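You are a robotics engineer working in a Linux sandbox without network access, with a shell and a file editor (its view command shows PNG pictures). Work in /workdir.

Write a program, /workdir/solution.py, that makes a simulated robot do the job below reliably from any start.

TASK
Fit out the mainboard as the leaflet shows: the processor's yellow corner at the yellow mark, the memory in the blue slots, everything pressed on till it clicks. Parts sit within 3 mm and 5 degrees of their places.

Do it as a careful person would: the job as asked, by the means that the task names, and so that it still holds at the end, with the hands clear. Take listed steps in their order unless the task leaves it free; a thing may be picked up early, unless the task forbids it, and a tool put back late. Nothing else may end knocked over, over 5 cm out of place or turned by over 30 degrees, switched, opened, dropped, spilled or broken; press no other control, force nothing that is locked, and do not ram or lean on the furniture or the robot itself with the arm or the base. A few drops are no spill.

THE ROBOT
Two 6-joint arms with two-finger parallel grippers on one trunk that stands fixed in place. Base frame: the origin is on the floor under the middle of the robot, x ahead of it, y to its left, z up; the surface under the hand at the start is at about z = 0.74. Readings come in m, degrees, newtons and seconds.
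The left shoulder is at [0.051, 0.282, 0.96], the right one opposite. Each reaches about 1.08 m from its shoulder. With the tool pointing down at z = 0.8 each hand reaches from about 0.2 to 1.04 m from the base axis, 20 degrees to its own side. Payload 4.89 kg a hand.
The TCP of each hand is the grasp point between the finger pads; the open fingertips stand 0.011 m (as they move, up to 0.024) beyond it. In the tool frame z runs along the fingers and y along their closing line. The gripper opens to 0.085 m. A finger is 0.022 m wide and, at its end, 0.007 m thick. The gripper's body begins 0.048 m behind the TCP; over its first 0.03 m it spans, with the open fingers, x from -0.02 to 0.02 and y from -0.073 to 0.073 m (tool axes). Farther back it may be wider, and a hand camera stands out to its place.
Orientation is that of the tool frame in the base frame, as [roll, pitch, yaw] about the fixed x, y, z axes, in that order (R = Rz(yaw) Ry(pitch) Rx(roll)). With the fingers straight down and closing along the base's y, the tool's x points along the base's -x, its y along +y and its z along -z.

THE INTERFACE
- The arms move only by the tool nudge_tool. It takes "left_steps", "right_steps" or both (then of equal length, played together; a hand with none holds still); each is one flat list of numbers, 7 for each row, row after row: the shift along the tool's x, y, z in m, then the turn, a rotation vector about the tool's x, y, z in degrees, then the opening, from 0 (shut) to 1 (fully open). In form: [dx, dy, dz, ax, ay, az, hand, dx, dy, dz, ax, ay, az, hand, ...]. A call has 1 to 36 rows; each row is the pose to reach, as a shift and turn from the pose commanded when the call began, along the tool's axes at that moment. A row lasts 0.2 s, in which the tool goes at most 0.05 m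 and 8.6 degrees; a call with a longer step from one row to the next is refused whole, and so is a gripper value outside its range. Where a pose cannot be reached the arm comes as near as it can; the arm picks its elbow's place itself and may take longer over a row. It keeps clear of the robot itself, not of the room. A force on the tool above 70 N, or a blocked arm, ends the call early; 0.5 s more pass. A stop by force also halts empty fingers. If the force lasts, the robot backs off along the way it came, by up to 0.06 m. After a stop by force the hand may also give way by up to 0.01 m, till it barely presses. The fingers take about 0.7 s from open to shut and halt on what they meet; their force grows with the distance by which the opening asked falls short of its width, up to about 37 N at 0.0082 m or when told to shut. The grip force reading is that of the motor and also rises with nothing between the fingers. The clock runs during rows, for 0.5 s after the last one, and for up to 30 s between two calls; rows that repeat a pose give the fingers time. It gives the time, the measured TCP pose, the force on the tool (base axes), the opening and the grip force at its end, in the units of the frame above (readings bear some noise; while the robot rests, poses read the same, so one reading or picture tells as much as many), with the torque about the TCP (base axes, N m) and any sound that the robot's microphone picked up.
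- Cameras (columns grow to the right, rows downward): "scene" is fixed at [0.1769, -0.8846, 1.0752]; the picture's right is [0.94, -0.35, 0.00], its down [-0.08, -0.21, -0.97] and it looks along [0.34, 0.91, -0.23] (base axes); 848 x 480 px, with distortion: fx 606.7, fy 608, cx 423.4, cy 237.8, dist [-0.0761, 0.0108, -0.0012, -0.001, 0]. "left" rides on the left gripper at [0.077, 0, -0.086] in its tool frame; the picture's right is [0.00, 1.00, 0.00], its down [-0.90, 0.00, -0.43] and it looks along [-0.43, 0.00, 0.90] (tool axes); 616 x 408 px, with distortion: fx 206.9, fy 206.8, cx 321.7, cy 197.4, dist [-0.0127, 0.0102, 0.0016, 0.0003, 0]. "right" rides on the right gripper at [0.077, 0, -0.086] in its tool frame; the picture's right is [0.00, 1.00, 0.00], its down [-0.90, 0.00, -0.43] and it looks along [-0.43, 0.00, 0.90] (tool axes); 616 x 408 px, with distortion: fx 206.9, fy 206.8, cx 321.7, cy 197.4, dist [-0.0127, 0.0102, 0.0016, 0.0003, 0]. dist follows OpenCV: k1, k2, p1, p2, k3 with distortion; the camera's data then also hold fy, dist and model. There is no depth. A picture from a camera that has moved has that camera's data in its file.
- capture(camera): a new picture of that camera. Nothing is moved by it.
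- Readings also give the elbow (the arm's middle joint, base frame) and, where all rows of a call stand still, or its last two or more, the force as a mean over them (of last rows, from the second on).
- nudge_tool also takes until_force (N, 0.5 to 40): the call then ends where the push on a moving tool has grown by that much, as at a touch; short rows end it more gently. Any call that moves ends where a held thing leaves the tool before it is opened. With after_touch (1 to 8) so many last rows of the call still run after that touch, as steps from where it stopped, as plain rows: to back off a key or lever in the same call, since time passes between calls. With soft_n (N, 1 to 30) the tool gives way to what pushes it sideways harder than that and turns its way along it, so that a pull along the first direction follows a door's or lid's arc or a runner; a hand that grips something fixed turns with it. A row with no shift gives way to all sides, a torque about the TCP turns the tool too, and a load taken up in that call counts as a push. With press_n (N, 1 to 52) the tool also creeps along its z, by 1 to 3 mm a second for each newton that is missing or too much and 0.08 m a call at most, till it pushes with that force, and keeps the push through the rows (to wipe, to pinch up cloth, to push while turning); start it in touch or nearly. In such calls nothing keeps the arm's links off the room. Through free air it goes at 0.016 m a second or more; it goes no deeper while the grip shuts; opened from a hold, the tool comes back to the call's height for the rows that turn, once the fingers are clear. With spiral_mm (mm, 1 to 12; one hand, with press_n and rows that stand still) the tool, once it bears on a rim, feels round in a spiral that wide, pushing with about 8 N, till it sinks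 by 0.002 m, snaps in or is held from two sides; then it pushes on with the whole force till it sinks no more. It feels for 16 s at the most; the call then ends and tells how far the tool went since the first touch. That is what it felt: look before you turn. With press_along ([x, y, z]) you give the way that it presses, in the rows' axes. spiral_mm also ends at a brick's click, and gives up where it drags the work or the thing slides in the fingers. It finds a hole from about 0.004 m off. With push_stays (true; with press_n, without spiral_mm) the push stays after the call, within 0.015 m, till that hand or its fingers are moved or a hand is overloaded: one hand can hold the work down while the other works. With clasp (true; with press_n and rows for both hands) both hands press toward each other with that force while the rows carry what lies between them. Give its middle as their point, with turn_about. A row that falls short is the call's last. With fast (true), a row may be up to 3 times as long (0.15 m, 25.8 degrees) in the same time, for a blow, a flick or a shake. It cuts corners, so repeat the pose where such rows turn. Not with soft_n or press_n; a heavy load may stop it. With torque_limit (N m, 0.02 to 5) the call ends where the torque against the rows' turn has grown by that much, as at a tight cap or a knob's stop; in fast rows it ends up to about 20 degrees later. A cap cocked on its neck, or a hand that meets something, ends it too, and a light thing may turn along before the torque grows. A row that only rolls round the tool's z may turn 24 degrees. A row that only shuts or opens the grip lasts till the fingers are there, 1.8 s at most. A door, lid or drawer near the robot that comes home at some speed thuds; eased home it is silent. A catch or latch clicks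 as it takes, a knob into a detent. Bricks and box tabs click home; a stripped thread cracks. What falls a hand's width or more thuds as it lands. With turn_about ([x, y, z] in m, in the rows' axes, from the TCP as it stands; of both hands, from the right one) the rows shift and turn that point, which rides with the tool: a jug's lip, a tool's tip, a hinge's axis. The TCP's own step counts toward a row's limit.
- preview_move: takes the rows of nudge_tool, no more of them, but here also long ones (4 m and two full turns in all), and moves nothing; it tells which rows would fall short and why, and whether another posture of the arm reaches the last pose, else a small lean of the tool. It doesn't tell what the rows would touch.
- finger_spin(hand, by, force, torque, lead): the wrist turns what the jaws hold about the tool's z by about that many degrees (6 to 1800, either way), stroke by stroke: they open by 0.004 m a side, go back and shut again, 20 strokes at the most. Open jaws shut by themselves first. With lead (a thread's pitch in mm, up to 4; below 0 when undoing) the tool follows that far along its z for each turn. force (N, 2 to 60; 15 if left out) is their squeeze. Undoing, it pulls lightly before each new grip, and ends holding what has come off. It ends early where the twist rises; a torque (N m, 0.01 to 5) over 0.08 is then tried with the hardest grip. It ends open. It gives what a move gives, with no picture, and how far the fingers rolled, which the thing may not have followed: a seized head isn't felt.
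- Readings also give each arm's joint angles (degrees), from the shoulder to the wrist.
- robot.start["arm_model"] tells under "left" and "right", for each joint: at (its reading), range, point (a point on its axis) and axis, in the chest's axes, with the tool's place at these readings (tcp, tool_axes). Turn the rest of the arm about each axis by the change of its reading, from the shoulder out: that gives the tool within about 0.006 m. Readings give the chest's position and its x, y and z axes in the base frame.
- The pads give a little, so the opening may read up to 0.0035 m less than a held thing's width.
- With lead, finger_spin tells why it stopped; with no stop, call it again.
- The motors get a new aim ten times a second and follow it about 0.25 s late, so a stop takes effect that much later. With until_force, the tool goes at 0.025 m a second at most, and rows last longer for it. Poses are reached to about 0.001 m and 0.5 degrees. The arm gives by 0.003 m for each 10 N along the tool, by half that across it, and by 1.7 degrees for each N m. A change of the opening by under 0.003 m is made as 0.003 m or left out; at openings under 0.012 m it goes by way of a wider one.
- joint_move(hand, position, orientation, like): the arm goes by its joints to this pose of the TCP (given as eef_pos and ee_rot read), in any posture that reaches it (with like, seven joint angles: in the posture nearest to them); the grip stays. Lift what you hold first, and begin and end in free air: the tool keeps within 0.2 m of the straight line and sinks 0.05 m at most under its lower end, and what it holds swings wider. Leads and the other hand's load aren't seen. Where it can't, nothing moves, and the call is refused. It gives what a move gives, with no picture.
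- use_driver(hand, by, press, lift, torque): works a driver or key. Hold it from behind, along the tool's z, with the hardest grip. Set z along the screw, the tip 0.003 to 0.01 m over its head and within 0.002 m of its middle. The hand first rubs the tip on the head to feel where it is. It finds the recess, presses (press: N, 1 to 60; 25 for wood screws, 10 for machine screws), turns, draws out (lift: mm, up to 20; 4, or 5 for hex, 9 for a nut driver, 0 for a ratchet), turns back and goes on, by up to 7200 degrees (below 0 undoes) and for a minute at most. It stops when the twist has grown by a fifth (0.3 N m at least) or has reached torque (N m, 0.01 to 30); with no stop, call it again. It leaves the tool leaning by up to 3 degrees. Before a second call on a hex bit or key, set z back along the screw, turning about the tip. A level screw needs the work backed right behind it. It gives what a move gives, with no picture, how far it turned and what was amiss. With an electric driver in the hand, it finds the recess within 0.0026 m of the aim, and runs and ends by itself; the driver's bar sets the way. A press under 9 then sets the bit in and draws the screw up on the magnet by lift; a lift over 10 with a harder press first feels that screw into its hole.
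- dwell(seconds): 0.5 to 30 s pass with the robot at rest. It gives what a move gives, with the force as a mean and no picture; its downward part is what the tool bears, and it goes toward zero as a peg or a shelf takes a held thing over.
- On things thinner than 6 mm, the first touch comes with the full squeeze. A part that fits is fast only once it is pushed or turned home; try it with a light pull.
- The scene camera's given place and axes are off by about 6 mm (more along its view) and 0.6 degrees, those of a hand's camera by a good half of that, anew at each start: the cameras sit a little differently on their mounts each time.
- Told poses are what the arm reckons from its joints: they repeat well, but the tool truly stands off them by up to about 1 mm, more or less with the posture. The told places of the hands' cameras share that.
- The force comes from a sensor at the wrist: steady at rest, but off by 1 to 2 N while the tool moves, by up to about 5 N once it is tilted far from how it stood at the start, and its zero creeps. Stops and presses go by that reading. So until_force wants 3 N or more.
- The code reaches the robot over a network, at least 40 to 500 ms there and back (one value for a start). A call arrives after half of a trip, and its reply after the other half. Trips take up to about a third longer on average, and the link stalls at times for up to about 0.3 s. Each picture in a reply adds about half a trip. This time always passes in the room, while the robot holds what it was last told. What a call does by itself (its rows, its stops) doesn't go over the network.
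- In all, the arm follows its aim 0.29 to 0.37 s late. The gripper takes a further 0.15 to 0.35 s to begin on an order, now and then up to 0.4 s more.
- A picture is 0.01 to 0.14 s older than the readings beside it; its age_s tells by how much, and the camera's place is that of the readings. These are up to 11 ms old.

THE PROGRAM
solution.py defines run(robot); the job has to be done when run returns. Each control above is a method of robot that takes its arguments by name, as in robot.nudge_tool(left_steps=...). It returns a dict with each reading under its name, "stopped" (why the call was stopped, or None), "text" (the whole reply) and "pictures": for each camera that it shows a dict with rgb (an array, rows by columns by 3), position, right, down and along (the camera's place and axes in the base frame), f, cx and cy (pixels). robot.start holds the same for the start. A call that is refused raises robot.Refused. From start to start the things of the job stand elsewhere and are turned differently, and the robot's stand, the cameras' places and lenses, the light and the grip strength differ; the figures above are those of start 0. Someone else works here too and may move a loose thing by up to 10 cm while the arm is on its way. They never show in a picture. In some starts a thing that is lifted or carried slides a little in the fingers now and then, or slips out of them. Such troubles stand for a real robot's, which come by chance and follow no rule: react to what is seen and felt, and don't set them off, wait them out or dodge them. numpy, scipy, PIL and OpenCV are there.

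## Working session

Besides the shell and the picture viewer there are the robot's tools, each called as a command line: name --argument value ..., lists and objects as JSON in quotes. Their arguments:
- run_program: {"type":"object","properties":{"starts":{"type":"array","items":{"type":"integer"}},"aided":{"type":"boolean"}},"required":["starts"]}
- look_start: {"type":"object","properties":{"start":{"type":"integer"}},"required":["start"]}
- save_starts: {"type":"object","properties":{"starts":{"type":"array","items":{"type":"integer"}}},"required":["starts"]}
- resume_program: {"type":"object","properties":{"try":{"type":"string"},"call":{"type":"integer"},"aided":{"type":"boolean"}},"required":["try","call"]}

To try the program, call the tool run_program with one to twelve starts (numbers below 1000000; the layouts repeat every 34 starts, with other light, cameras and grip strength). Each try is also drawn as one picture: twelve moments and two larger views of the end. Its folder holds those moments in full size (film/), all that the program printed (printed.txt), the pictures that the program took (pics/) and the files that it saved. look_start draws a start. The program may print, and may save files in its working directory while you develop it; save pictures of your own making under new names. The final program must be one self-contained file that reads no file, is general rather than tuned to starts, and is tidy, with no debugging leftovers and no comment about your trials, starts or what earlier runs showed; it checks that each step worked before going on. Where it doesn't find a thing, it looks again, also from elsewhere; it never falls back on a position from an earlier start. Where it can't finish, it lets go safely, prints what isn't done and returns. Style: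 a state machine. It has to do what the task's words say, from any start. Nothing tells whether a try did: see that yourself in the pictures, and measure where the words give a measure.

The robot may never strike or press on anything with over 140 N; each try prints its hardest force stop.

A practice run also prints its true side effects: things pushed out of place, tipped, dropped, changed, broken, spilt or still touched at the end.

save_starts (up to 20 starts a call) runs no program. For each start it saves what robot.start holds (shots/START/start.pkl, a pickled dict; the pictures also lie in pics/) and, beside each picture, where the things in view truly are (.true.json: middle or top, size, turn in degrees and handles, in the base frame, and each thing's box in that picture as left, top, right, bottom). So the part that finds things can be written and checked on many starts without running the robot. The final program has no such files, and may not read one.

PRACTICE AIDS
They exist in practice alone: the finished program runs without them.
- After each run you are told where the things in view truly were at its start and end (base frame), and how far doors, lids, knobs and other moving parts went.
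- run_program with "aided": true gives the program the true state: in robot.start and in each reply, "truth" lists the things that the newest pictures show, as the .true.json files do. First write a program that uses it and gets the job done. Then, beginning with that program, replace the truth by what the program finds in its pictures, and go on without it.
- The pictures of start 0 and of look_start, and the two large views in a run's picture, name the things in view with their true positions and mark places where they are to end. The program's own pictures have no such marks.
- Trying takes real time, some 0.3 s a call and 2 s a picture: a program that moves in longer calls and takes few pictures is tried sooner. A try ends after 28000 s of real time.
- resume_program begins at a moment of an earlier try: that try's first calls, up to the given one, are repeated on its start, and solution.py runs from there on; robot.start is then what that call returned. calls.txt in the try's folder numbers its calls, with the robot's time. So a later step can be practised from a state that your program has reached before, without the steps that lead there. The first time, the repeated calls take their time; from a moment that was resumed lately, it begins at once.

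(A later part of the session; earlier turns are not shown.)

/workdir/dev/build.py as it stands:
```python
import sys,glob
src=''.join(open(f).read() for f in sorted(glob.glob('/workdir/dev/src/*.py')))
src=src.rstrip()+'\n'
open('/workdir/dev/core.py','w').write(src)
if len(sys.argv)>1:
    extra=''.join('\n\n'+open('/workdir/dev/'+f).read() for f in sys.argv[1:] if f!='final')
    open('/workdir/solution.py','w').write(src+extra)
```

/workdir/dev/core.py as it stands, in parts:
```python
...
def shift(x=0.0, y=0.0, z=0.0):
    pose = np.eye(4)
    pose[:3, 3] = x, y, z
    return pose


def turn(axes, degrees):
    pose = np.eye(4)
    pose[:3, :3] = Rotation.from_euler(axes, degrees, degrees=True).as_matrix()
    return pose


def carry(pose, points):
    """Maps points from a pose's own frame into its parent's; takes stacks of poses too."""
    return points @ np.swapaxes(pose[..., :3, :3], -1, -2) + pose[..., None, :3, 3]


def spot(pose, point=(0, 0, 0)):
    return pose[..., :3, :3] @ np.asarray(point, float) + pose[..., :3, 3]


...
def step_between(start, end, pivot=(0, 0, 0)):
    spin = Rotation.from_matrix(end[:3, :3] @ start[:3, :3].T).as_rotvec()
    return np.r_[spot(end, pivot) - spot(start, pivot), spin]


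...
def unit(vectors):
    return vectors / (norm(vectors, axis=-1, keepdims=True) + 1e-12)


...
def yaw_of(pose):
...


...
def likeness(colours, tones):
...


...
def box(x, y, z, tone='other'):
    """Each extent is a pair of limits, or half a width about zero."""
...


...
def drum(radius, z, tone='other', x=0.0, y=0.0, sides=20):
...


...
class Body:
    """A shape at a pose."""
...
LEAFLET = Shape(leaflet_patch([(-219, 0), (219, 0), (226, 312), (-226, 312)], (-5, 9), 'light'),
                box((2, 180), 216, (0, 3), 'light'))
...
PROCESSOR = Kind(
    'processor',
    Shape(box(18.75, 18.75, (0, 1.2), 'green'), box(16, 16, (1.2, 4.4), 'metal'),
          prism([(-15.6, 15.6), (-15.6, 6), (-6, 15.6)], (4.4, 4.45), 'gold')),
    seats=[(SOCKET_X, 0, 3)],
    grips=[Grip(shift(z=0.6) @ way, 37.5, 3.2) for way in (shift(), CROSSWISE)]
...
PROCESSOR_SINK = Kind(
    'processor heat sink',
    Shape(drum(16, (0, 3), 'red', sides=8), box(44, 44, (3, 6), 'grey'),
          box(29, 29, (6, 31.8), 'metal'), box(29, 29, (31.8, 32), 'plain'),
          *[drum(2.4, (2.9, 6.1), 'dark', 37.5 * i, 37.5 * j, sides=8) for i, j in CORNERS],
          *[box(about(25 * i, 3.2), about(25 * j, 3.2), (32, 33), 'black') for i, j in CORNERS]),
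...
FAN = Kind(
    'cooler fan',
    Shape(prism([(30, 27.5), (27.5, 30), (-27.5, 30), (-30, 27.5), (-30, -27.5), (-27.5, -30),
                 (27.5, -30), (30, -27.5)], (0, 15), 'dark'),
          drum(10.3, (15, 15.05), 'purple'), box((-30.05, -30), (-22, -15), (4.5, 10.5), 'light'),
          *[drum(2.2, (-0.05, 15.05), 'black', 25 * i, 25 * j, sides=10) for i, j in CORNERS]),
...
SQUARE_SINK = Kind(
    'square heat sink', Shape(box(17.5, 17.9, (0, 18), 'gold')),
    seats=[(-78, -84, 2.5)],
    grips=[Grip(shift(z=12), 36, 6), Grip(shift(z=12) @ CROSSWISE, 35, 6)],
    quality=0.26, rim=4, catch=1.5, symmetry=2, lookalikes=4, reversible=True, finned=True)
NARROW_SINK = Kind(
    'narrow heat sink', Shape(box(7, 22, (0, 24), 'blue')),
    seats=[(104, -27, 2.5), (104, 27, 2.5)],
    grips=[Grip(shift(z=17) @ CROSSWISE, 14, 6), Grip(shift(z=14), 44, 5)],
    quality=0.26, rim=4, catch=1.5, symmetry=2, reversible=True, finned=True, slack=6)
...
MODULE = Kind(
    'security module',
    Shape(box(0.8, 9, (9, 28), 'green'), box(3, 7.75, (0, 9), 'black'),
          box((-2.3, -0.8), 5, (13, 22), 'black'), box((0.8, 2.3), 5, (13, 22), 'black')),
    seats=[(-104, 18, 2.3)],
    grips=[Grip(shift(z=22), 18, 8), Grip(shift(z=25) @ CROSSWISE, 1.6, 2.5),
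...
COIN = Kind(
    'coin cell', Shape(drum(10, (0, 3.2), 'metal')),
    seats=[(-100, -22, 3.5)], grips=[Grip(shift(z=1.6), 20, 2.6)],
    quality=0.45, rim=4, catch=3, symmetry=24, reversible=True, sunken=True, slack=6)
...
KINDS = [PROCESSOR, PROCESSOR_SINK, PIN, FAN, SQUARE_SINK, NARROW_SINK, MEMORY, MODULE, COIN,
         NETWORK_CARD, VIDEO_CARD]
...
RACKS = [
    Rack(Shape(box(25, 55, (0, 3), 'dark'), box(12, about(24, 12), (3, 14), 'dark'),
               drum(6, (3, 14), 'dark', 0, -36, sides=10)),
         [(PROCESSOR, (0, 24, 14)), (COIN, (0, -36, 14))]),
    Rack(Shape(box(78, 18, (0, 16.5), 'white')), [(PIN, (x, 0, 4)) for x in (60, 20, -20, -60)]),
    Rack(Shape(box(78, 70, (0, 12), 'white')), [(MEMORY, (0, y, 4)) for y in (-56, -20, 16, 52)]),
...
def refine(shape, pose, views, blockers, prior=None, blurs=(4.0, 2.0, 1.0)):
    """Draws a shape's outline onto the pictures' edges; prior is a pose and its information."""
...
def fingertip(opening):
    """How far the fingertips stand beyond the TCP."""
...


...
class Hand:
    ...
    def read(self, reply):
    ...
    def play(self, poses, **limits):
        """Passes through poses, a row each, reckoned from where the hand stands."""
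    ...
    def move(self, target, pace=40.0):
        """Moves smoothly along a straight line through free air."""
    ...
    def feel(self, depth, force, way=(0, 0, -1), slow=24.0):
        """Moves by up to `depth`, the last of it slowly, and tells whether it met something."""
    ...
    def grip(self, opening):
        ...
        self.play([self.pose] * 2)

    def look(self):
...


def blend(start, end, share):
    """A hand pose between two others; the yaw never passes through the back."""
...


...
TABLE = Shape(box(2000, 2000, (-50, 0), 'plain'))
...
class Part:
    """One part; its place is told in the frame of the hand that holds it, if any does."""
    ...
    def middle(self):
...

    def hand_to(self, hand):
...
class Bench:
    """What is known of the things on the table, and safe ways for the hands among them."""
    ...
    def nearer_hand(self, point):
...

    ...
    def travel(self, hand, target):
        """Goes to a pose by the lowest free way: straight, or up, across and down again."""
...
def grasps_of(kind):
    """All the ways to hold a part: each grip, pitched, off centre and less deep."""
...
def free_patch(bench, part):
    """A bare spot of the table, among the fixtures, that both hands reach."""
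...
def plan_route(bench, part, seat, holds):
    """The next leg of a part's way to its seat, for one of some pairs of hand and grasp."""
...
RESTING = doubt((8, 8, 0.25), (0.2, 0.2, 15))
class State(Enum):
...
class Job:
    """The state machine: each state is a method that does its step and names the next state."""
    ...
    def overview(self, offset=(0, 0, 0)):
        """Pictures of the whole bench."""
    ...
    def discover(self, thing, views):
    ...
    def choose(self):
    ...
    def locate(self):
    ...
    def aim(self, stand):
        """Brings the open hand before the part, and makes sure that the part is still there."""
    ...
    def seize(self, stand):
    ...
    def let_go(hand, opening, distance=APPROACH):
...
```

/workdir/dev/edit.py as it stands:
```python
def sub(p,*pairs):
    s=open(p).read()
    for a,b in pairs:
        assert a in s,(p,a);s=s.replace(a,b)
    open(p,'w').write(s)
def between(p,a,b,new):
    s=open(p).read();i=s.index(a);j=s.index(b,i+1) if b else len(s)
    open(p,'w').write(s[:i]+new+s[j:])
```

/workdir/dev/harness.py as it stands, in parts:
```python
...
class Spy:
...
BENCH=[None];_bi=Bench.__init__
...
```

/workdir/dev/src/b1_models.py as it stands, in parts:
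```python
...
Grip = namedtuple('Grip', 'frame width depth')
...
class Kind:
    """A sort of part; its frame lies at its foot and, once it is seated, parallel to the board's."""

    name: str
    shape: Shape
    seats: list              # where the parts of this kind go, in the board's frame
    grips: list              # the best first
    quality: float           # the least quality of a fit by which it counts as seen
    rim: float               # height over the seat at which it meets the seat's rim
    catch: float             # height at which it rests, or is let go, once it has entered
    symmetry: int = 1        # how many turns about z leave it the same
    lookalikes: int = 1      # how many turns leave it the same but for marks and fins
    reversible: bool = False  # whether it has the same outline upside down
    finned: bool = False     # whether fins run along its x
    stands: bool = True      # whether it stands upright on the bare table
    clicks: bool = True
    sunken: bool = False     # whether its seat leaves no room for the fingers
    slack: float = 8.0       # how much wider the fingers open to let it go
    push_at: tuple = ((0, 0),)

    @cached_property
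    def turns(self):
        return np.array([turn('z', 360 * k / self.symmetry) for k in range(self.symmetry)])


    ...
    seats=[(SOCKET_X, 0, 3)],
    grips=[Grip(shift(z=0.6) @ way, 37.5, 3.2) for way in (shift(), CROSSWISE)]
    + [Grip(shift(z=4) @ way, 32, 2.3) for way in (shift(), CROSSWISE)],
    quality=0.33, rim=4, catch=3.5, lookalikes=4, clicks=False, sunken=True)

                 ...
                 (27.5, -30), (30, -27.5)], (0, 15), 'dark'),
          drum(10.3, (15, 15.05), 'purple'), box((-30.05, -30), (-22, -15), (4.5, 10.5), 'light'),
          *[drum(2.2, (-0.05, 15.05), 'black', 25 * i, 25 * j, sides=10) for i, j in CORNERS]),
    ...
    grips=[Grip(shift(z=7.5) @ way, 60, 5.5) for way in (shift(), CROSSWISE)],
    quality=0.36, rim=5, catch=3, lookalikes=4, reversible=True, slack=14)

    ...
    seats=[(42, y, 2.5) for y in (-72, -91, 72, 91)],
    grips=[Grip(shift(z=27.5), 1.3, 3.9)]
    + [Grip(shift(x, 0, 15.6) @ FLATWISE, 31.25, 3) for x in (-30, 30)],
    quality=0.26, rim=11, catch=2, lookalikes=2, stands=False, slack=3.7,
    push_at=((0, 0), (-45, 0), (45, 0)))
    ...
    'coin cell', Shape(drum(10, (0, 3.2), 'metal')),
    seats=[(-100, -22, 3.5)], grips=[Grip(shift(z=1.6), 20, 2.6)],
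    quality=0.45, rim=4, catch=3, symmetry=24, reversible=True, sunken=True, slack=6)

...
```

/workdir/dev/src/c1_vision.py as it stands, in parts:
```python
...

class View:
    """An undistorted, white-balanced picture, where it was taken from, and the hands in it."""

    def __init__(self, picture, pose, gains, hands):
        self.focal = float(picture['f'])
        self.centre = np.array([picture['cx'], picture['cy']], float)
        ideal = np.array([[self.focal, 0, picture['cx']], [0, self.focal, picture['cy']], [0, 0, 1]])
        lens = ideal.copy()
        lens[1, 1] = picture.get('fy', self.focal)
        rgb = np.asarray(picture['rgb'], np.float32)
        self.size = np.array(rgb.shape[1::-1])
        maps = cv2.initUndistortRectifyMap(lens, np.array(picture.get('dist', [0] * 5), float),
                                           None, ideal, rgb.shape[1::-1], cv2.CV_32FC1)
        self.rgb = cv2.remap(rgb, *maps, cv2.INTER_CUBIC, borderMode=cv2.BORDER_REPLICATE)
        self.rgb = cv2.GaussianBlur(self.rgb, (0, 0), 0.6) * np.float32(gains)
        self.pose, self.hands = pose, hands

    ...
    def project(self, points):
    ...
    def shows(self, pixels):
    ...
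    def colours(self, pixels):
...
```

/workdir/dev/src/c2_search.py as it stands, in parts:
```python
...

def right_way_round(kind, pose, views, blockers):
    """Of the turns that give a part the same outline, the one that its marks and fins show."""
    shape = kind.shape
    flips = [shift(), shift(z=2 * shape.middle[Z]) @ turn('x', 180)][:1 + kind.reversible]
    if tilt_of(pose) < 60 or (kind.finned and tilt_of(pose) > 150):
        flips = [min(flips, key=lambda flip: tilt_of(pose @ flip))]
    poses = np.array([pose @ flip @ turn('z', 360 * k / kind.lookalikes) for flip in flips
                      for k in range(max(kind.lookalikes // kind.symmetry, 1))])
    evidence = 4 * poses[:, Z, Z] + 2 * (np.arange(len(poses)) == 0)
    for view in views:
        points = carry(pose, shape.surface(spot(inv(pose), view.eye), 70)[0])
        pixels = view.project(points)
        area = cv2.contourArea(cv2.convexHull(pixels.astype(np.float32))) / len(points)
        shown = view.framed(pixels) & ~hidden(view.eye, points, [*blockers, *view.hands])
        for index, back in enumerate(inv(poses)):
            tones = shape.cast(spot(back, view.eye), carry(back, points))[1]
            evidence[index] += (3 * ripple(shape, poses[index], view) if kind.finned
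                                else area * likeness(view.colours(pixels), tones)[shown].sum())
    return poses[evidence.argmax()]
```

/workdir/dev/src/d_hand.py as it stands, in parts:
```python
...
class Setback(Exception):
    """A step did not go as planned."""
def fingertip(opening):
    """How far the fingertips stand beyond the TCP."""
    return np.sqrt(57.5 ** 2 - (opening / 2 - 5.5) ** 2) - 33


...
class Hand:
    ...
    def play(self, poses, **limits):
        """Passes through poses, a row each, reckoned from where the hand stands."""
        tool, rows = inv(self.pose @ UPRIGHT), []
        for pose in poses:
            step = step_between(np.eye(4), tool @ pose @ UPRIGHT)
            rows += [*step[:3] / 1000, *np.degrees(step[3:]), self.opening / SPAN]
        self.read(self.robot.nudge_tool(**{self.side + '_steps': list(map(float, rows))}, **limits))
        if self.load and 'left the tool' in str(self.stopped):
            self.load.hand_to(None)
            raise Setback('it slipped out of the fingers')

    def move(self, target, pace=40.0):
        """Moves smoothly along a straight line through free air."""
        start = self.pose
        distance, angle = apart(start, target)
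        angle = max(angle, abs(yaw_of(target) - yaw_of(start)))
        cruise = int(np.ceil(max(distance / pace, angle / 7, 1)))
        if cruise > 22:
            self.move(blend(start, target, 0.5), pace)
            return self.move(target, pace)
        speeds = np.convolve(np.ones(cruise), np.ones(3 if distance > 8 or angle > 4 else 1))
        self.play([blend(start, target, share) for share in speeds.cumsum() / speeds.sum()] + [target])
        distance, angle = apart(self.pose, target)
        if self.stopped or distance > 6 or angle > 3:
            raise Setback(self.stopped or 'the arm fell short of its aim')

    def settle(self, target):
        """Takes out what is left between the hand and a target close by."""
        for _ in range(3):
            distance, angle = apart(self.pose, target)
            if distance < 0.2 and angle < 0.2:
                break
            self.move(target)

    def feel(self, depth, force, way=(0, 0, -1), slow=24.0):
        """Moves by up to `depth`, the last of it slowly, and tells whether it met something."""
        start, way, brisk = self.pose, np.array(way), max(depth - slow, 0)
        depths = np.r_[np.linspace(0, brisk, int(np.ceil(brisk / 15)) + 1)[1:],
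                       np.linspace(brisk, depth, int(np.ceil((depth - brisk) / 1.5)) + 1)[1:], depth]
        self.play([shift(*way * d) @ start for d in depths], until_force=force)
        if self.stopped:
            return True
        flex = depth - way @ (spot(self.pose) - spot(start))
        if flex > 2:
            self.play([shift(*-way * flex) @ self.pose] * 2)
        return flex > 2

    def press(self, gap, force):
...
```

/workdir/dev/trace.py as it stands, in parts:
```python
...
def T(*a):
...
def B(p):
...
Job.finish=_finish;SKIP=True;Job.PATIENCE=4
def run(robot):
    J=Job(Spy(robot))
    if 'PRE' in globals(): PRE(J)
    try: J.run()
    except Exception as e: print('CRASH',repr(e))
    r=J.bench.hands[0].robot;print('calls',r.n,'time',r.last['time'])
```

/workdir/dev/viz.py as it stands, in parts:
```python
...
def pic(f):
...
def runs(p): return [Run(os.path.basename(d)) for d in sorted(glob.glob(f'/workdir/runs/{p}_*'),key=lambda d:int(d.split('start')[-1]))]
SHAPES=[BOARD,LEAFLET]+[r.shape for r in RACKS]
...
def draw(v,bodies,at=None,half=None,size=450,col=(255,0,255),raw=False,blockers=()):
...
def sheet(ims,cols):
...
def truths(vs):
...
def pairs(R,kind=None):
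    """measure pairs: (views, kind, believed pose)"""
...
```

```bash
cd /workdir/dev
cat > quick.py <<'EOF'
def _quick(J):
    bench=J.bench
    for r,p in zip(RACKS,[(-150,-234),(20,-336),(60,256),(-115,255)]):
        pose=bench.board@shift(*p,-19.6);bench.fixtures.append(Body(r.shape,pose));bench.parts+=[Part(k,pose@shift(*q)) for k,q in r.stock]
    bench.fixtures.append(Body(LEAFLET,bench.board@shift(225,-30,-19.6)))
    if LOOSE:
        views=J.overview()
        for k in (PROCESSOR_SINK,FAN,SQUARE_SINK,NARROW_SINK,NARROW_SINK): J.discover(k,views)
    return State.CHOOSE
Job.survey=_quick;LOOSE=True
EOF
python3 - <<'EOF'
from edit import *
sub('trace.py',("def run(robot):","""_print=print
def print(*a,**k):
    if k or a[0] in('CRASH','calls'): return _print(*a,**k)
    T('PRINT',*a)
def run(robot):"""))
EOF
cat > t_phys.py <<'EOF'
def tr(h,name):
    h.look();L=[t for t in h.robot.last['truth'] if name in t['name']]
    if not L: return T('no truth')
    t=min(L,key=lambda t:norm(np.array(t['centre'])*1e3-spot(h.pose)))
    T('TRUE',name,np.array(t['centre'])*1e3-spot(BENCH[0].board),t['yaw'],t['tilt'],'hand',B(h.pose),'w %.1f'%h.width)
def _exp(J):
    b=J.bench;L,R=b.hands;mode=int(b.board[0,3]*100)%2
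    def get(k):
        J.todo=[(k,k.seats[0])];J.choose();J.locate()
        J.route=plan_route(b,J.part,J.seat,list(product([b.nearer_hand(J.part.middle)],grasps_of(k))));s=J.route.start;J.part.pose=s.pose;J.aim(s);J.seize(s);return s.hand
    h=get(MODULE);T('gripforce',h.robot.last['left_gripper_force'])
    for rep in range(2):
        z0=spot(h.pose)[Z]
        for i in range(8):
            h.play([shift(z=3)@h.pose]*3);T('pull',i,B(h.pose),h.force,h.robot.last['left_moment'])
            if spot(h.pose)[Z]>z0+5: break
        tr(h,'module')
        h.feel(30,5)
    J.let_go(h,25)
    for k,w in ((COIN,20),(PROCESSOR,37.5)):
        h=get(k);h.feel(30,18,(0,0,1),slow=0)
        P=free_patch(b,J.part);b.travel(h,shift(z=60)@P);h.feel(45,5);h.load.hand_to(None);h.grip(w+8);h.move(shift(z=60)@P);tr(h,k.name)
        for slack,extra in ((8,0),(8,2),(20,0),(8,-1)):
            t=[t for t in h.robot.last['truth'] if t['name']==k.name][0]
            Q=shift(t['centre'][0]*1e3,t['centre'][1]*1e3,b.table)@turn('z',(t['yaw']+45)%90-45 if k is PROCESSOR else 0)
            h.opening=w+slack;h.move(shift(z=40)@Q);h.feel(25,5);T('   slack',slack,'extra',extra,'tip %.1f'%(spot(h.pose)[Z]-fingertip(h.width)-b.table))
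            h.play([shift(z=-extra)@h.pose]*2);h.grip(0);h.move(shift(z=40)@Q);h.play([h.pose]*10);tr(h,k.name)
            h.feel(25,5);h.grip(w+10);h.move(shift(z=50)@Q);h.look()
    for o in (0,70):
        h.opening=o;h.move(shift(-40,0,45)@Q);h.feel(40,5);T('open',o,'tip %.1f'%(spot(h.pose)[Z]-fingertip(h.width)-b.table));h.move(shift(-40,0,45)@Q)
    J.todo=[];return State.DONE
def _sv(J): _quick(J);return _exp(J)
Job.survey=_sv;Job.PATIENCE=0
EOF
python3 build.py harness.py trace.py quick.py t_phys.py
```

```text
(no output)
```

run_program --starts '[24,10]' --aided true

```text
start 24: the program ran to its end; ended at 181 s after 101 calls; force stops 0; side effects: none; picture: runs/014_start24/film.png
truly, at the start (base frame, m): processor middle [0.463, -0.149, 0.756], turned -90.0 degrees; processor heat sink middle [0.576, -0.187, 0.758], turned 136.0 degrees; coin cell middle [0.463, -0.209, 0.756], turned -90.0 degrees; push pin middle [0.573, -0.275, 0.762], turned -90.0 degrees; push pin middle [0.613, -0.275, 0.762], turned -90.0 degrees; push pin middle [0.653, -0.275, 0.762], turned -90.0 degrees; push pin middle [0.693, -0.275, 0.762], turned -90.0 degrees; cooler fan middle [0.711, -0.148, 0.747], turned -74.0 degrees; memory stick middle [0.673, 0.369, 0.76], turned -90.0 degrees; memory stick middle [0.673, 0.333, 0.76], turned -90.0 degrees; memory stick middle [0.673, 0.297, 0.76], turned -90.0 degrees; memory stick middle [0.673, 0.261, 0.76], turned -90.0 degrees; red video card middle [0.524, 0.323, 0.784], turned -90.0 degrees; blue network card middle [0.466, 0.335, 0.784], turned -90.0 degrees; security module middle [0.468, 0.247, 0.757], turned -90.0 degrees; narrow heat sink middle [0.444, -0.072, 0.752], turned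 -115.0 degrees
truly, at the end (base frame, m): processor middle [0.463, -0.149, 0.756], turned -90.0 degrees; processor heat sink middle [0.609, -0.162, 0.758], turned 136.0 degrees; coin cell middle [0.463, -0.218, 0.753], turned -113.0 degrees; push pin middle [0.573, -0.275, 0.762], turned -90.0 degrees; push pin middle [0.613, -0.275, 0.762], turned -90.0 degrees; push pin middle [0.653, -0.275, 0.762], turned -90.0 degrees; push pin middle [0.693, -0.275, 0.762], turned -90.0 degrees; cooler fan middle [0.711, -0.148, 0.747], turned -74.0 degrees; memory stick middle [0.673, 0.369, 0.76], turned -90.0 degrees; memory stick middle [0.673, 0.333, 0.76], turned -90.0 degrees; memory stick middle [0.673, 0.297, 0.76], turned -90.0 degrees; memory stick middle [0.673, 0.261, 0.76], turned -90.0 degrees; red video card middle [0.524, 0.323, 0.784], turned -90.0 degrees; blue network card middle [0.466, 0.335, 0.784], turned -90.0 degrees; security module middle [0.468, 0.247, 0.758], turned -90.0 degrees; narrow heat sink middle [0.444, -0.072, 0.752], turned -115.0 degrees
calls 101 time 180.8

start 10: the program ran to its end; ended at 399 s after 223 calls; force stops 0; side effects: none; picture: runs/014_start10/film.png
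truly, at the start (base frame, m): processor middle [0.413, -0.199, 0.756], turned -90.0 degrees; processor heat sink middle [0.518, -0.184, 0.758], turned -103.0 degrees; coin cell middle [0.413, -0.259, 0.756], turned -90.0 degrees; push pin middle [0.523, -0.325, 0.762], turned -90.0 degrees; push pin middle [0.563, -0.325, 0.762], turned -90.0 degrees; push pin middle [0.603, -0.325, 0.762], turned -90.0 degrees; push pin middle [0.643, -0.325, 0.762], turned -90.0 degrees; cooler fan middle [0.721, -0.195, 0.747], turned 80.0 degrees; memory stick middle [0.623, 0.319, 0.76], turned -90.0 degrees; memory stick middle [0.623, 0.283, 0.76], turned -90.0 degrees; memory stick middle [0.623, 0.247, 0.76], turned -90.0 degrees; memory stick middle [0.623, 0.211, 0.76], turned -90.0 degrees; red video card middle [0.474, 0.273, 0.784], turned -90.0 degrees; blue network card middle [0.416, 0.285, 0.784], turned -90.0 degrees; security module middle [0.418, 0.197, 0.757], turned -90.0 degrees; narrow heat sink middle [0.4, 0.112, 0.752], turned -137.0 degrees
truly, at the end (base frame, m): processor middle [0.645, -0.252, 0.742], turned -90.0 degrees; processor heat sink middle [0.518, -0.184, 0.758], turned -103.0 degrees; coin cell middle [0.62, -0.194, 0.742], turned -96.0 degrees; push pin middle [0.523, -0.325, 0.762], turned -90.0 degrees; push pin middle [0.563, -0.325, 0.762], turned -90.0 degrees; push pin middle [0.603, -0.325, 0.762], turned -90.0 degrees; cooler fan middle [0.721, -0.195, 0.747], turned 80.0 degrees; memory stick middle [0.623, 0.319, 0.76], turned -90.0 degrees; memory stick middle [0.623, 0.283, 0.76], turned -90.0 degrees; memory stick middle [0.623, 0.247, 0.76], turned -90.0 degrees; memory stick middle [0.623, 0.211, 0.76], turned -90.0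 degrees; red video card middle [0.474, 0.273, 0.784], turned -90.0 degrees; blue network card middle [0.416, 0.285, 0.784], turned -90.0 degrees; security module middle [0.418, 0.197, 0.758], turned -90.0 degrees; narrow heat sink middle [0.4, 0.112, 0.752], turned -137.0 degrees; narrow heat sink middle [0.392, -0.319, 0.752], turned -128.0 degrees
calls 223 time 398.8
```

```bash
cd /workdir/runs; for s in 24 10; do grep -E "pull|TRUE|slack|open|gripforce|!!|grip . 0.0" 014_start$s/trace.txt | sed -E 's/^ *([0-9]+) +[0-9]+ +//; s/  +/ /g' | cut -c1-120; done
```

```text
grip l 0.0 -> 17.9 F[-0.1 0.5 0.3]
gripforce 38.2
pull 0 [-146.4 186.3 22.4 y0.4 t0.6] [ 0.7 -0.1 -5.5] [0.03, 0.06, 0.0]
pull 1 [-146.2 186.3 27.3 y0.4 t0.6] [ 0. 0.1 -0.1] [-0.01, 0.0, 0.0]
TRUE module [-144.2 187.1 2.7] -90.0 1 hand [-146.2 186.3 27.3 y0.4 t0.6] w 17.9
pull 0 [-146.7 186.7 25.8 y0.4 t0.7] [1.1 0.1 0.2] [-0.01, -0.06, 0.01]
pull 1 [-146.8 186.8 28.7 y0.4 t0.6] [ 0.4 0.3 -0.7] [-0.03, -0.04, 0.01]
TRUE module [-144.2 187.1 3.7] -90.0 0 hand [-146.8 186.8 28.7 y0.4 t0.6] w 17.9
grip r 0.0 -> 0.0 F[-0.1 0.6 5.3]
grip l 0.0 -> 17.9 F[-0.2 0. 1. ]
gripforce 27.1
pull 0 [-144.7 187.1 21.6 y-0.0 t0.1] [ 0.3 -0.4 -8.2] [-0.01, -0.05, 0.0]
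pull 1 [-144.4 187.0 26.9 y-0.0 t0.1] [-0.1 -0.2 0.5] [0.03, -0.01, -0.01]
TRUE module [-145. 186.7 2.9] -90.0 1 hand [-144.4 187.0 26.9 y-0.0 t0.1] w 17.9
pull 0 [-144.6 187.1 25.1 y-0.0 t0.1] [-0.2 -0.3 0.6] [0.05, -0.03, -0.01]
pull 1 [-144.5 186.9 28.2 y-0.0 t0.1] [-0.3 -0.2 0.2] [0.01, -0.04, -0.01]
TRUE module [-145. 186.7 3.9] -90.0 0 hand [-144.5 186.9 28.2 y-0.0 t0.1] w 17.9
grip r 0.0 -> 20.0 F[ 0.2 -0.6 0. ]
TRUE coin cell [ 56. -202.3 -18.1] -93.0 0 hand [55.7 -202.3 40.1 y-0.1 t0.1] w 28.9
slack 8 extra 0 tip -0.9
grip r 0.0 -> 20.0 F[0.5 0.7 1.3]
TRUE coin cell [ 55. -202.3 -1.1] -93.0 8 hand [54.9 -202.3 19.7 y-0.6 t0.1] w 20.0
slack 8 extra 2 tip -0.7
grip r 0.0 -> 20.0 F[-0.6 1.3 6.1]
TRUE coin cell [ 56. -203.3 -4.1] -94.0 0 hand [55.5 -203.4 17.9 y-0.1 t0.3] w 20.0
slack 20 extra 0 tip -0.8
grip r 0.0 -> 20.0 F[-0.8 -0.3 4.7]
TRUE coin cell [ 56. -203.3 -3.1] -95.0 4 hand [55.5 -203.6 18.7 y-0.2 t0.1] w 20.0
slack 8 extra -1 tip -0.7
grip r 0.0 -> 20.0 F[0.8 0.4 0.6]
TRUE coin cell [ 56. -204.3 -3.1] -96.0 4 hand [55.7 -204.3 19.8 y-0.2 t0.1] w 20.0
grip r 0.0 -> 37.6 F[ 0.4 -0.5 0.4]
TRUE processor [ 87. -262.3 -18.1] -90.0 0 hand [85.3 -262.2 40.6 y-0.2 t0.1] w 45.6
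slack 8 extra 0 tip -0.6
grip r 0.0 -> 32.0 F[-0.9 -0.2 8. ]
TRUE processor [ 85. -262.3 -4.1] -90.0 0 hand [86.2 -262.8 17.9 y-0.1 t0.3] w 32.0
slack 8 extra 2 tip -0.6
grip r 0.0 -> 32.0 F[-1. -0.7 11.5]
TRUE processor [ 84. -262.3 -7.1] -90.0 0 hand [85.1 -262.4 15.3 y-0.2 t0.1] w 32.0
slack 20 extra 0 tip -0.9
grip r 0.0 -> 32.0 F[-2.6 -1.2 11.2]
TRUE processor [ 83. -262.3 -7.1] -90.0 0 hand [82.8 -262.6 15.2 y-0.1 t0.0] w 32.0
slack 8 extra -1 tip -0.9
grip r 0.0 -> 32.0 F[-0.9 -0.8 4.7]
TRUE processor [ 82. -262.3 -4.1] -90.0 0 hand [82.3 -262.4 18.6 y-0.1 t0.2] w 32.0
open 0 tip -1.0
open 70 tip -0.6
```

```bash
cd /workdir/runs; grep -E "search" 014_start24/trace.txt | ../dev/sh | tail -5; ../dev/tr 014_start24 '== locate coin' 12; cd ../dev; ./py <<'EOF'
R=Run('014_start24')
for i in R.ids[-8:]:
    l=R.e[i][1];print(i,l['n'],l['tag'],[(t['name'][-4:],t['centre']) for t in l['truth'] if t['name'] in('processor heat sink','coin cell')])
sheet([draw(R[i],[],None,None,500) for i in R.ids[-4:]],2)
EOF
```

```text
61 search [-36.1 -247.4 -20.7 y46.2 t0.7] q0.58
61 search [98.4 -207.8 -20.6 y-163.9 t0.3] q0.62
61 search [-154.9 -357.5 -21.3 y104.2 t0.3] q0.41
61 search [-178.5 44.2 -23.9 y156.7 t0.2] q0.62
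61 search [-168.8 -132.5 -20.5 y-24.4 t0.0] q0.50
85 == locate coin cell
93 refine [-148.8 -269.4 -5.1 y-4.0 t10.5] q0.88 moved 1.7 11.2
93 refine [-148.5 -269.3 -5.4 y6.3 t0.0] q0.83 moved 1.6 6.3
93 end [-148.5 -269.3 -5.4 y6.3 t0.0] T [ 0.7 -0.3 -0.5] yaw 0.0 tilt 0.0
93 plan_route r(w20.0 o42 y6 t0 c0.0+0.0)=>r(w20.0 o26 y-0 t0 c1.1+0.0)
95 refine [-148.5 -269.6 -5.4 y-173.7 t0.0] q0.68 moved 0.3 0.0
99 feel r 45 5N -> False [-148.3 -269.0 18.6 y6.0 t0.4] F[ 0.3 -0.7 0.3] w42.2 c 0
100 grip r 0.0 -> 0.0 F[-0.1 0.6 5.3]
100 PRINT coin cell, SURVEY: the fingers closed to 0.0 mm instead of 20 mm
100 PRINT SKIP coin cell
100 SKIP
100 == choose coin cell
82 67 locate [('sink', [0.576, -0.187, 0.758]), ('cell', [0.463, -0.209, 0.756])]
86 70 locate [('sink', [0.576, -0.187, 0.758]), ('cell', [0.463, -0.209, 0.756])]
95 78 locate [('sink', [0.576, -0.187, 0.758]), ('cell', [0.463, -0.209, 0.756])]
100 82 locate [('sink', [0.576, -0.187, 0.758]), ('cell', [0.463, -0.209, 0.756])]
108 89 locate [('sink', [0.609, -0.162, 0.758]), ('cell', [0.463, -0.209, 0.756])]
110 91 locate [('sink', [0.609, -0.162, 0.758]), ('cell', [0.463, -0.209, 0.756])]
112 93 locate [('sink', [0.609, -0.162, 0.758]), ('cell', [0.463, -0.209, 0.756])]
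115 95 locate [('sink', [0.609, -0.162, 0.758]), ('cell', [0.463, -0.209, 0.756])]
```

View /tmp/m.png

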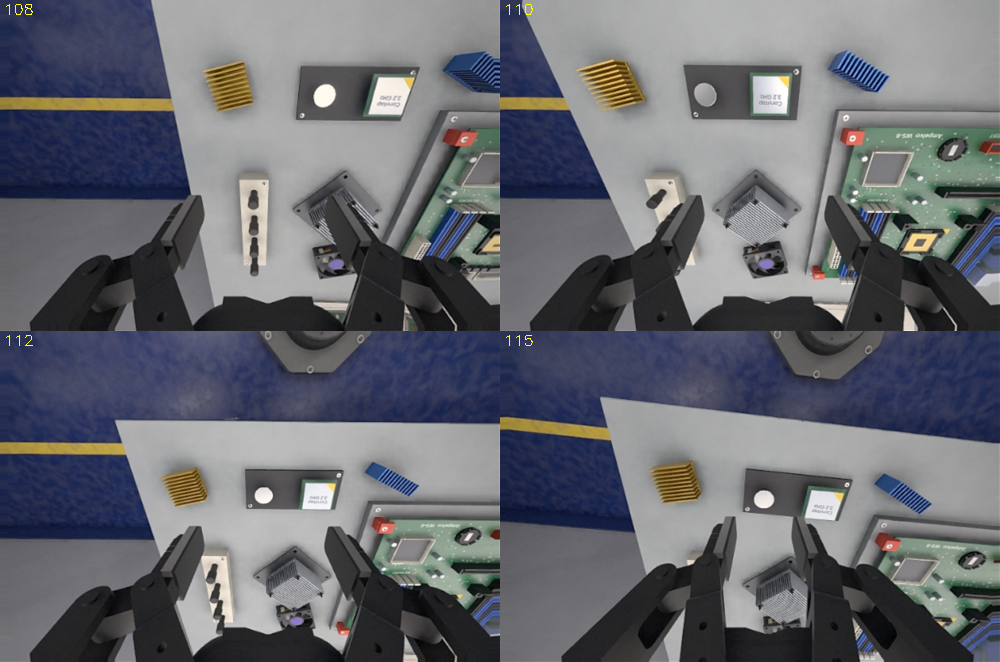

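```bash
cd /workdir/dev; cat > t_err.py <<'EOF'
def run(robot):
    b=Bench(Spy(robot));h=b.hands[0];np.set_printoptions(precision=2)
    P=shift(600,150,950);h.move(P)
    def e(t,P): T(t,step_between(P,h.pose)*[1,1,1,57.3,57.3,57.3])
    e('arrive',P)
    for i in range(3): h.play([h.pose]*2);e('zero',P)
    for o in (40,30): h.grip(o);e('grip',P)
    h.read(robot.dwell(seconds=2));e('dwell',P)
    for i in range(7): h.move(P);e('settle',P)
    for i in range(5): h.play([blend(h.pose,P,.5)]*2);e('half',P)
    for d in (.05,.05,.3,.3,2,2,8,8,-8,-8):
        Q=shift(z=-d)@h.pose;h.play([Q]*2);e('down%g'%d,Q)
    for d in (8,8,8,8):
        Q=shift(z=-d)@h.pose;h.play([shift(z=-s)@h.pose for s in (1.5,3,4.5,6,7,8,8)],until_force=9);e('feel%g'%d,Q)
EOF
python3 build.py harness.py trace.py t_err.py
```

```text
(no output)
```

run_program --starts '[24]' --aided true

```text
start 24: the program ran to its end; ended at 44 s after 33 calls; force stops 0; side effects: none; picture: runs/015_start24/film.png
truly, at the start (base frame, m): processor middle [0.463, -0.149, 0.756], turned -90.0 degrees; processor heat sink middle [0.576, -0.187, 0.758], turned 136.0 degrees; coin cell middle [0.463, -0.209, 0.756], turned -90.0 degrees; push pin middle [0.573, -0.275, 0.762], turned -90.0 degrees; push pin middle [0.613, -0.275, 0.762], turned -90.0 degrees; push pin middle [0.653, -0.275, 0.762], turned -90.0 degrees; push pin middle [0.693, -0.275, 0.762], turned -90.0 degrees; cooler fan middle [0.711, -0.148, 0.747], turned -74.0 degrees; memory stick middle [0.673, 0.369, 0.76], turned -90.0 degrees; memory stick middle [0.673, 0.333, 0.76], turned -90.0 degrees; memory stick middle [0.673, 0.297, 0.76], turned -90.0 degrees; memory stick middle [0.673, 0.261, 0.76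], turned -90.0 degrees; red video card middle [0.524, 0.323, 0.784], turned -90.0 degrees; blue network card middle [0.466, 0.335, 0.784], turned -90.0 degrees; security module middle [0.468, 0.247, 0.757], turned -90.0 degrees; narrow heat sink middle [0.444, -0.072, 0.752], turned -115.0 degrees
truly, at the end (base frame, m): processor middle [0.463, -0.149, 0.756], turned -90.0 degrees; processor heat sink middle [0.576, -0.187, 0.758], turned 136.0 degrees; coin cell middle [0.463, -0.209, 0.756], turned -90.0 degrees; push pin middle [0.573, -0.275, 0.762], turned -90.0 degrees; push pin middle [0.613, -0.275, 0.762], turned -90.0 degrees; push pin middle [0.653, -0.275, 0.762], turned -90.0 degrees; push pin middle [0.693, -0.275, 0.762], turned -90.0 degrees; cooler fan middle [0.711, -0.148, 0.747], turned -74.0 degrees; memory stick middle [0.673, 0.369, 0.76], turned -90.0 degrees; memory stick middle [0.673, 0.333, 0.76], turned -90.0 degrees; memory stick middle [0.673, 0.297, 0.76], turned -90.0 degrees; memory stick middle [0.673, 0.261, 0.76], turned -90.0 degrees; red video card middle [0.524, 0.323, 0.784], turned -90.0 degrees; blue network card middle [0.466, 0.335, 0.784], turned -90.0 degrees; security module middle [0.468, 0.247, 0.757], turned -90.0 degrees; narrow heat sink middle [0.444, -0.072, 0.752], turned -115.0 degrees
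```

```bash
cd /workdir/runs; cut -c13- 015_start24/trace.txt | sed -E 's/  +/ /g'
```

```text
arrive [ 0.1 0.3 -0.2 0.1 -0. -0. ]
zero [ 0.1 0.2 -0.2 0.1 -0. -0. ]
zero [ 0.1 0.2 -0.2 0.1 -0. -0. ]
zero [ 0.1 0.2 -0.2 0.1 -0. -0. ]
 grip l 40.0 -> 40.3 F[0. 0.3 0. ]
grip [ 0.1 0.2 -0.2 0.1 -0. -0. ]
 grip l 30.0 -> 30.4 F[-0.2 0.2 0.2]
grip [ 0.1 0.2 -0.2 0.1 -0. -0. ]
dwell [ 0.1 0.2 -0.2 0.1 -0. -0. ]
settle [-0.4 -0.5 0.3 0.1 -0. -0. ]
settle [ 0. 0.5 0.3 0. -0. -0. ]
settle [ 0.5 -0.5 -0.4 0.1 -0. -0. ]
settle [-0.4 0.1 -0.3 -0.4 0.2 0. ]
settle [ 0.2 -0.5 0.7 0. -0. -0. ]
settle [-0.1 0.5 -0.3 0. -0. -0. ]
settle [-0.1 0.5 -0.3 0. -0. -0. ]
half [-0.1 0.4 -0.3 0. -0. -0. ]
half [ 0.4 -0.4 -0.3 0.1 -0. -0. ]
half [ 0.4 -0.4 -0.2 0. -0. -0. ]
half [-0.4 -0.2 0.7 0. -0. -0. ]
half [-0.3 -0.3 0.7 0. -0. -0. ]
down0.05 [0. 0. 0.05 0. 0. 0. ]
down0.05 [0. 0. 0.05 0. 0. 0. ]
down0.3 [ 0.3 0.9 -0.8 0. 0. 0. ]
down0.3 [0. 0. 0.3 0. 0. 0. ]
down2 [0.3 0. 0. 0. 0. 0. ]
down2 [-0.2 0. 0. 0. 0. 0. ]
down8 [ 0. 0. -0.3 0.1 -0. 0. ]
down8 [0.1 0.3 0.1 0. 0. 0. ]
down-8 [ 0. -0.4 0.4 -0.1 0. -0. ]
down-8 [-0.2 -0.1 0. 0. 0. 0. ]
feel8 [ 0. 0.4 -0.5 0. 0. 0. ]
feel8 [ 0. -0.2 0.1 0. 0. 0. ]
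feel8 [ 0.2 -0.1 -0.2 0. 0. 0. ]
feel8 [0. 0.2 0.7 0. 0. 0. ]
```

```bash
cd /workdir/dev
grep -E "cooler fan" -A4 ../runs/013_start2/trace.txt | grep -E "end cpu|plan_r" | ./sh; sed -n 16,17p ../runs/013_start2/trace.txt | ./sh; ./py <<'EOF'
R=Run('013_start2')
vs,k,p=next(pairs(R,FAN));i0=vs[0].i
L=[i for i in R.ids if i<i0 and R.e[i][1]['tag']=='locate'][-3:]
P=[p for k,p,h,s in R.e[L[0]][1]['parts'] if KINDS[k] is FAN][0]
S=[v for v in R.tag('survey','right')][:5]
sheet([draw(v,[],spot(P),50,240) for v in S+[R[i] for i in L]]+[draw(v,[],spot(p),50,240) for v in vs],5)
EOF
```

```text
282 end [175.7 -218.5 -19.9 y154.6 t0.1] T [ 0.1 0.3 -1.4] yaw -25.0 tilt 0.0
282 plan_route r(w60.0 o82 y64 t0 c0.3+0.0)=>r(w60.0 o74 y-90 t0 c0.7+0.0)
296 plan_route r(w60.1 o74 y-90 t0 c0.7+0.0)=>r(w60.1 o74 y-90 t0 c0.7+0.0)
296 end [-64.9 1.0 96.6 y144.8 t0.4] T [-1. 0. -0.9] yaw -35.0 tilt 0.0
62 search [-102.1 -365.9 -23.1 y-137.1 t0.0] q0.47
62 search [-208.5 125.8 -22.7 y157.4 t0.1] q0.67
```

View /tmp/m.png

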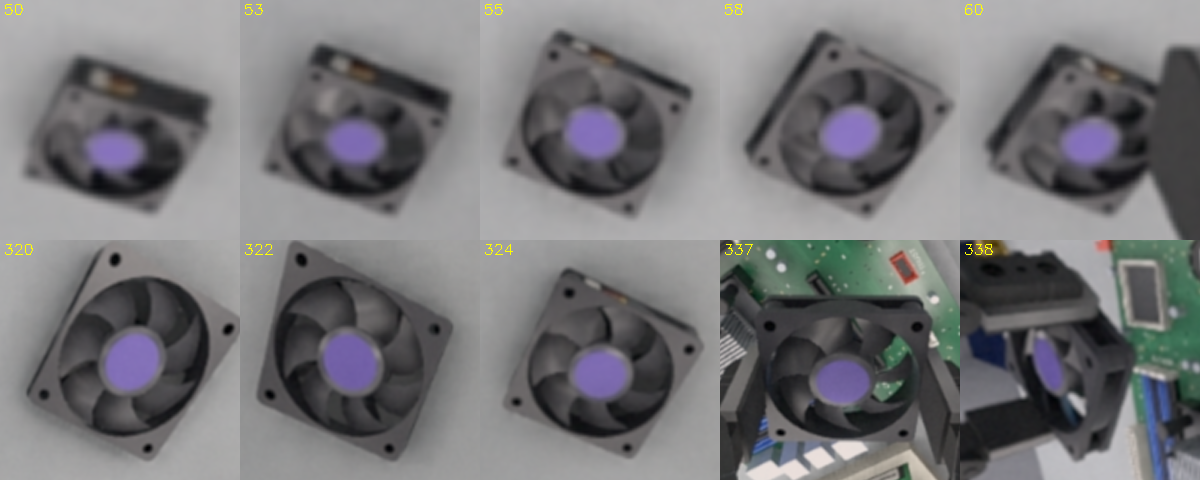

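```bash
cd /workdir/dev; cat >> viz.py <<'EOF'
def others_of(l,skip):
    return [Body(TABLE,shift(z=spot(l['board'])[Z]-19.6))]+[Body(SHAPES[s],p) for s,p in l['fixtures']]+[Body(KINDS[k].shape,p) for j,(k,p,h,s) in enumerate(l['parts']) if j!=skip]
def located(R):
    """(ids of 3 locate views, aim id, part index, kind, pose as picked)"""
    for n,i in enumerate(R.ids):
        l=R.e[i][1]
        if l['tag']=='pick' and R.e[R.ids[n-1]][1]['tag']=='locate':
            at=spot(l['hands'][0][0],(0,0,-65))
            j=int(np.argmin([norm(spot(p,KINDS[k].shape.middle)-at)+1e3*s for k,p,h,s in l['parts']]))
            yield R.ids[n-3:n],i,j,KINDS[l['parts'][j][0]],l['parts'][j][1]
EOF
./py <<'EOF'
import collections
def blur_of(rgb):
    g=np.asarray(rgb,np.float32).mean(2)
    a,b=(np.hypot(cv2.Sobel(x,-1,1,0),cv2.Sobel(x,-1,0,1)) for x in (g,cv2.GaussianBlur(g,(0,0),1.2)))
    e=(cv2.Canny(g.astype(np.uint8),60,120)>0)
    return 1.44/(np.median(a[e]/(b[e]+1e-6))**2-1)
for R in runs('013'):
    bl={s:np.median([blur_of(pic(R.e[i][0])['rgb']) for i in R.ids[:30] if R.e[i][1]['side']==s]) for s in('left','right')}
    Q=collections.defaultdict(list);seen=set()
    for ids,i,j,k,p in located(R):
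        if k in seen: continue
        seen.add(k);side=R.e[ids[0]][1]['side'];row=[]
        for amt in (0,.5,1,1.6):
            vs=[copy(R[a]) for a in ids]
            for v in vs: v.rgb=v.rgb+amt*(v.rgb-cv2.GaussianBlur(v.rgb,(0,0),1.2))
            row.append(refine(k.shape,p,vs,others_of(R.e[i][1],j),(p,RESTING)).quality/k.quality)
        Q[side].append(row)
    for s in Q: print(R.name,s,'var %.2f'%bl[s],np.mean(Q[s],0),np.min(Q[s],0))
EOF
```

```text
2 right var 0.59 [1.73 1.85 1.91 1.93] [1.4  1.58 1.63 1.5 ]
2 left var 0.71 [1.6  1.74 1.83 1.89] [1.15 1.27 1.37 1.46]
3 right var 1.29 [1.49 1.56 1.61 1.67] [1.27 1.36 1.42 1.47]
3 left var 0.44 [2.05 2.12 2.15 2.15] [1.88 1.92 1.86 1.74]
7 right var 0.73 [1.65 1.77 1.83 1.87] [1.41 1.6  1.66 1.71]
7 left var 1.03 [1.49 1.61 1.7  1.77] [1.2  1.43 1.49 1.46]
8 right var 0.74 [1.58 1.7  1.76 1.83] [1.31 1.51 1.59 1.63]
8 left var 0.52 [1.94 2.06 2.09 2.1 ] [1.67 1.74 1.69 1.61]
10 right var 0.66 [1.65 1.76 1.8  1.84] [1.35 1.55 1.57 1.55]
10 left var 0.49 [1.95 2.05 2.08 2.09] [1.77 1.78 1.72 1.6 ]
24 right var 0.46 [1.79 1.88 1.89 1.88] [1.64 1.79 1.78 1.69]
24 left var 0.58 [1.89 1.97 2.   2.01] [1.69 1.7  1.68 1.62]
```

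```bash
cd /workdir/dev; python3 - <<'EOF'
from edit import *
sub('src/c1_vision.py',
("""        self.rgb = cv2.remap(rgb, *maps, cv2.INTER_CUBIC, borderMode=cv2.BORDER_REPLICATE)
        self.rgb = cv2.GaussianBlur(self.rgb, (0, 0), 0.6) * np.float32(gains)
""","""        self.rgb = cv2.remap(evenly_sharp(rgb) * np.float32(gains), *maps, cv2.INTER_CUBIC,
                             borderMode=cv2.BORDER_REPLICATE)
"""),
("class View:",'''def evenly_sharp(rgb):
    """Smooths a picture's grain, and sharpens it by as much as its edges are soft."""
    grey = rgb.mean(2)
    edges = cv2.Canny(grey.astype(np.uint8), 60, 120) > 0
    crisp, soft = (np.hypot(cv2.Sobel(image, -1, 1, 0), cv2.Sobel(image, -1, 0, 1))[edges] + 1
                   for image in (grey, cv2.GaussianBlur(grey, (0, 0), 1.2)))
    amount = np.interp(np.median([*crisp / soft, 2]), (1.45, 1.7, 2.05), (1.6, 0.7, 0.1))
    rgb = cv2.GaussianBlur(rgb, (0, 0), 0.6)
    return rgb + np.float32(amount) * (rgb - cv2.GaussianBlur(rgb, (0, 0), 1.2))


class View:'''))
sub('src/d_hand.py',("** 2) - 33\n","** 2) - 33.7\n"))
between('src/d_hand.py',"        self.read(self.robot.nudge_tool","    def move(self",'''        reply = self.robot.nudge_tool(**{self.side + '_steps': list(map(float, rows))}, **limits)
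        for hand in (self, self.other):
            hand.read(reply)
        load = self.load or self.other.load
        if load and load.holder.width < 0.5:
            load.hand_to(None)
            raise Setback('it slipped out of the fingers')
        if load and 'left the tool' in str(self.stopped):
            raise Setback('it is slipping')

''')
between('src/d_hand.py',"    def settle(self","    def feel(self",'''    def settle(self, target):
        """Goes to a target close by, as exactly as the joints allow."""
        for _ in range(3):
            miss = step_between(self.pose, target)
            if norm(miss[:2]) < 0.45 and abs(miss[Z]) < 1 and np.degrees(norm(miss[3:])) < 0.35:
                break
            self.move(target)

''')
sub('src/d_hand.py',("""        if flex > 2:
            self.play([shift(*-way * flex) @ self.pose] * 2)
        return flex > 2
""","""        bearing = flex > 2 and way @ self.force < -4
        if bearing:
            self.play([shift(*-way * flex) @ self.pose] * 2)
        return bearing
"""))
sub('src/b1_models.py',
("37.5, 3.2) for way","37.5, 5) for way"),
("[Grip(shift(z=4) @ way, 32, 2.3)","[Grip(shift(z=2.8) @ way, 32, 1.2)"),
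("Grip(shift(z=1.6), 20, 2.6)","Grip(shift(z=1.6), 20, 5.5)"),
("rim=4, catch=3.5, lookalikes=4","rim=6, catch=7, lookalikes=4"),
("quality=0.45, rim=4, catch=3,","quality=0.52, rim=5, catch=6,"),
("1.3, 3.9)]","3.4, 3.4)]"),("rim=11, catch=2,","rim=11, catch=5,"),("slack=3.7","slack=3"),
("    finned: bool = False     # whether fins run along its x\n","    finned: bool = False     # whether fins run along its x\n    wired: bool = False      # whether a plug and its leads sit on one half of its -x side\n"),
("drum(10.3, (15, 15.05), 'purple'), box((-30.05, -30), (-22, -15), (4.5, 10.5), 'light'),","drum(10.3, (15, 15.05), 'purple'),"),
("reversible=True, slack=14)","reversible=True, wired=True, slack=14)"))
sub('src/c2_search.py',
("def right_way_round(",'''def glint(shape, pose, view):
    """How much a view shows one half of a shape's -x side lighter than the other."""
    left, near, _ = shape.corners.min(0)
    points = carry(pose, np.array([(left, y, shape.middle[Z]) for y in np.linspace(0.7, -0.7, 20) * near]))
    pixels = view.project(points)
    first, second = view.colours(pixels)[:, 0].reshape(2, -1).mean(1)
    facing = max(pose[:3, X] @ unit(points.mean(0) - view.eye) - 0.2, 0)
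    return facing * (first - second - 12) * view.shows(pixels).all()


def right_way_round('''),
("""                                else area * likeness(view.colours(pixels), tones)[shown].sum())
""","""                                else area * likeness(view.colours(pixels), tones)[shown].sum())
            evidence[index] += kind.wired and glint(shape, poses[index], view)
"""))
EOF
./py <<'EOF'
for R in runs('013')+runs('010'):
    S=R.tag('survey')[:12]
    if not S: continue
    T=[p for k,p,_ in truths(S) if k is FAN]
    if not T: continue
    p=refine(FAN.shape,T[0],S,[],(T[0],RESTING)).pose
    L=R.tag('cooler fan')[:3] or [[R[a] for a in ids] for ids,i,j,k,_ in located(R) if k is FAN][0]
    q=[p for k,p,_ in truths(L[-1:]) if k is FAN][0];q=refine(FAN.shape,q,L,[],(q,RESTING)).pose
    print(R.name,round(yaw_of(p)),*[np.round([sum(glint(FAN.shape,P@turn('z',90*k),v) for v in V) for k in range(4)]).astype(int) for P,V in((p,S),(q,L))],end=' | ')
EOF
```

```text
2 -26 [104  -5   0 -22] [1 0 0 0] | 3 167 [  0 -20 -24  -1] [ 0  0 -1  0] | 7 -137 [14 -4  0  0] [0 0 0 0] | 8 -107 [ 59 -19  -3   0] [ 0 -1  0  0] | 10 170 [  0 -27 -20  -3] [ 0  0 -1  0] | 24 16 [ 46   0   0 -22] [3 0 0 0] | 0 -150 [  0 -22  -8   0] [  0  -1 -11   0] | 1 91 [  0   0 -22 -23] [ 0  0  0 -1] | 4 -127 [  4 -31  -2   0] [ 0 -7  0  0] | 13 -159 [  0 -33 -19   0] [ 0  0 -4  0] | 14 82 [  0   0 -27 -21] [  0   0   0 -10] | 18 -89 [ 63 -20   0   0] [ 0 -1  0  0] | 19 -73 [109 -11   0   0] [ 0 -1  0  0] | 20 136 [  0  -9 -41  -9] [ 0  0 -6  0] | 27 49 [ 21   0  -7 -41] [ 0  0  0 -2] | 32 -134 [  6 -27  -2   0] [  0 -10  -1   0] | 
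```

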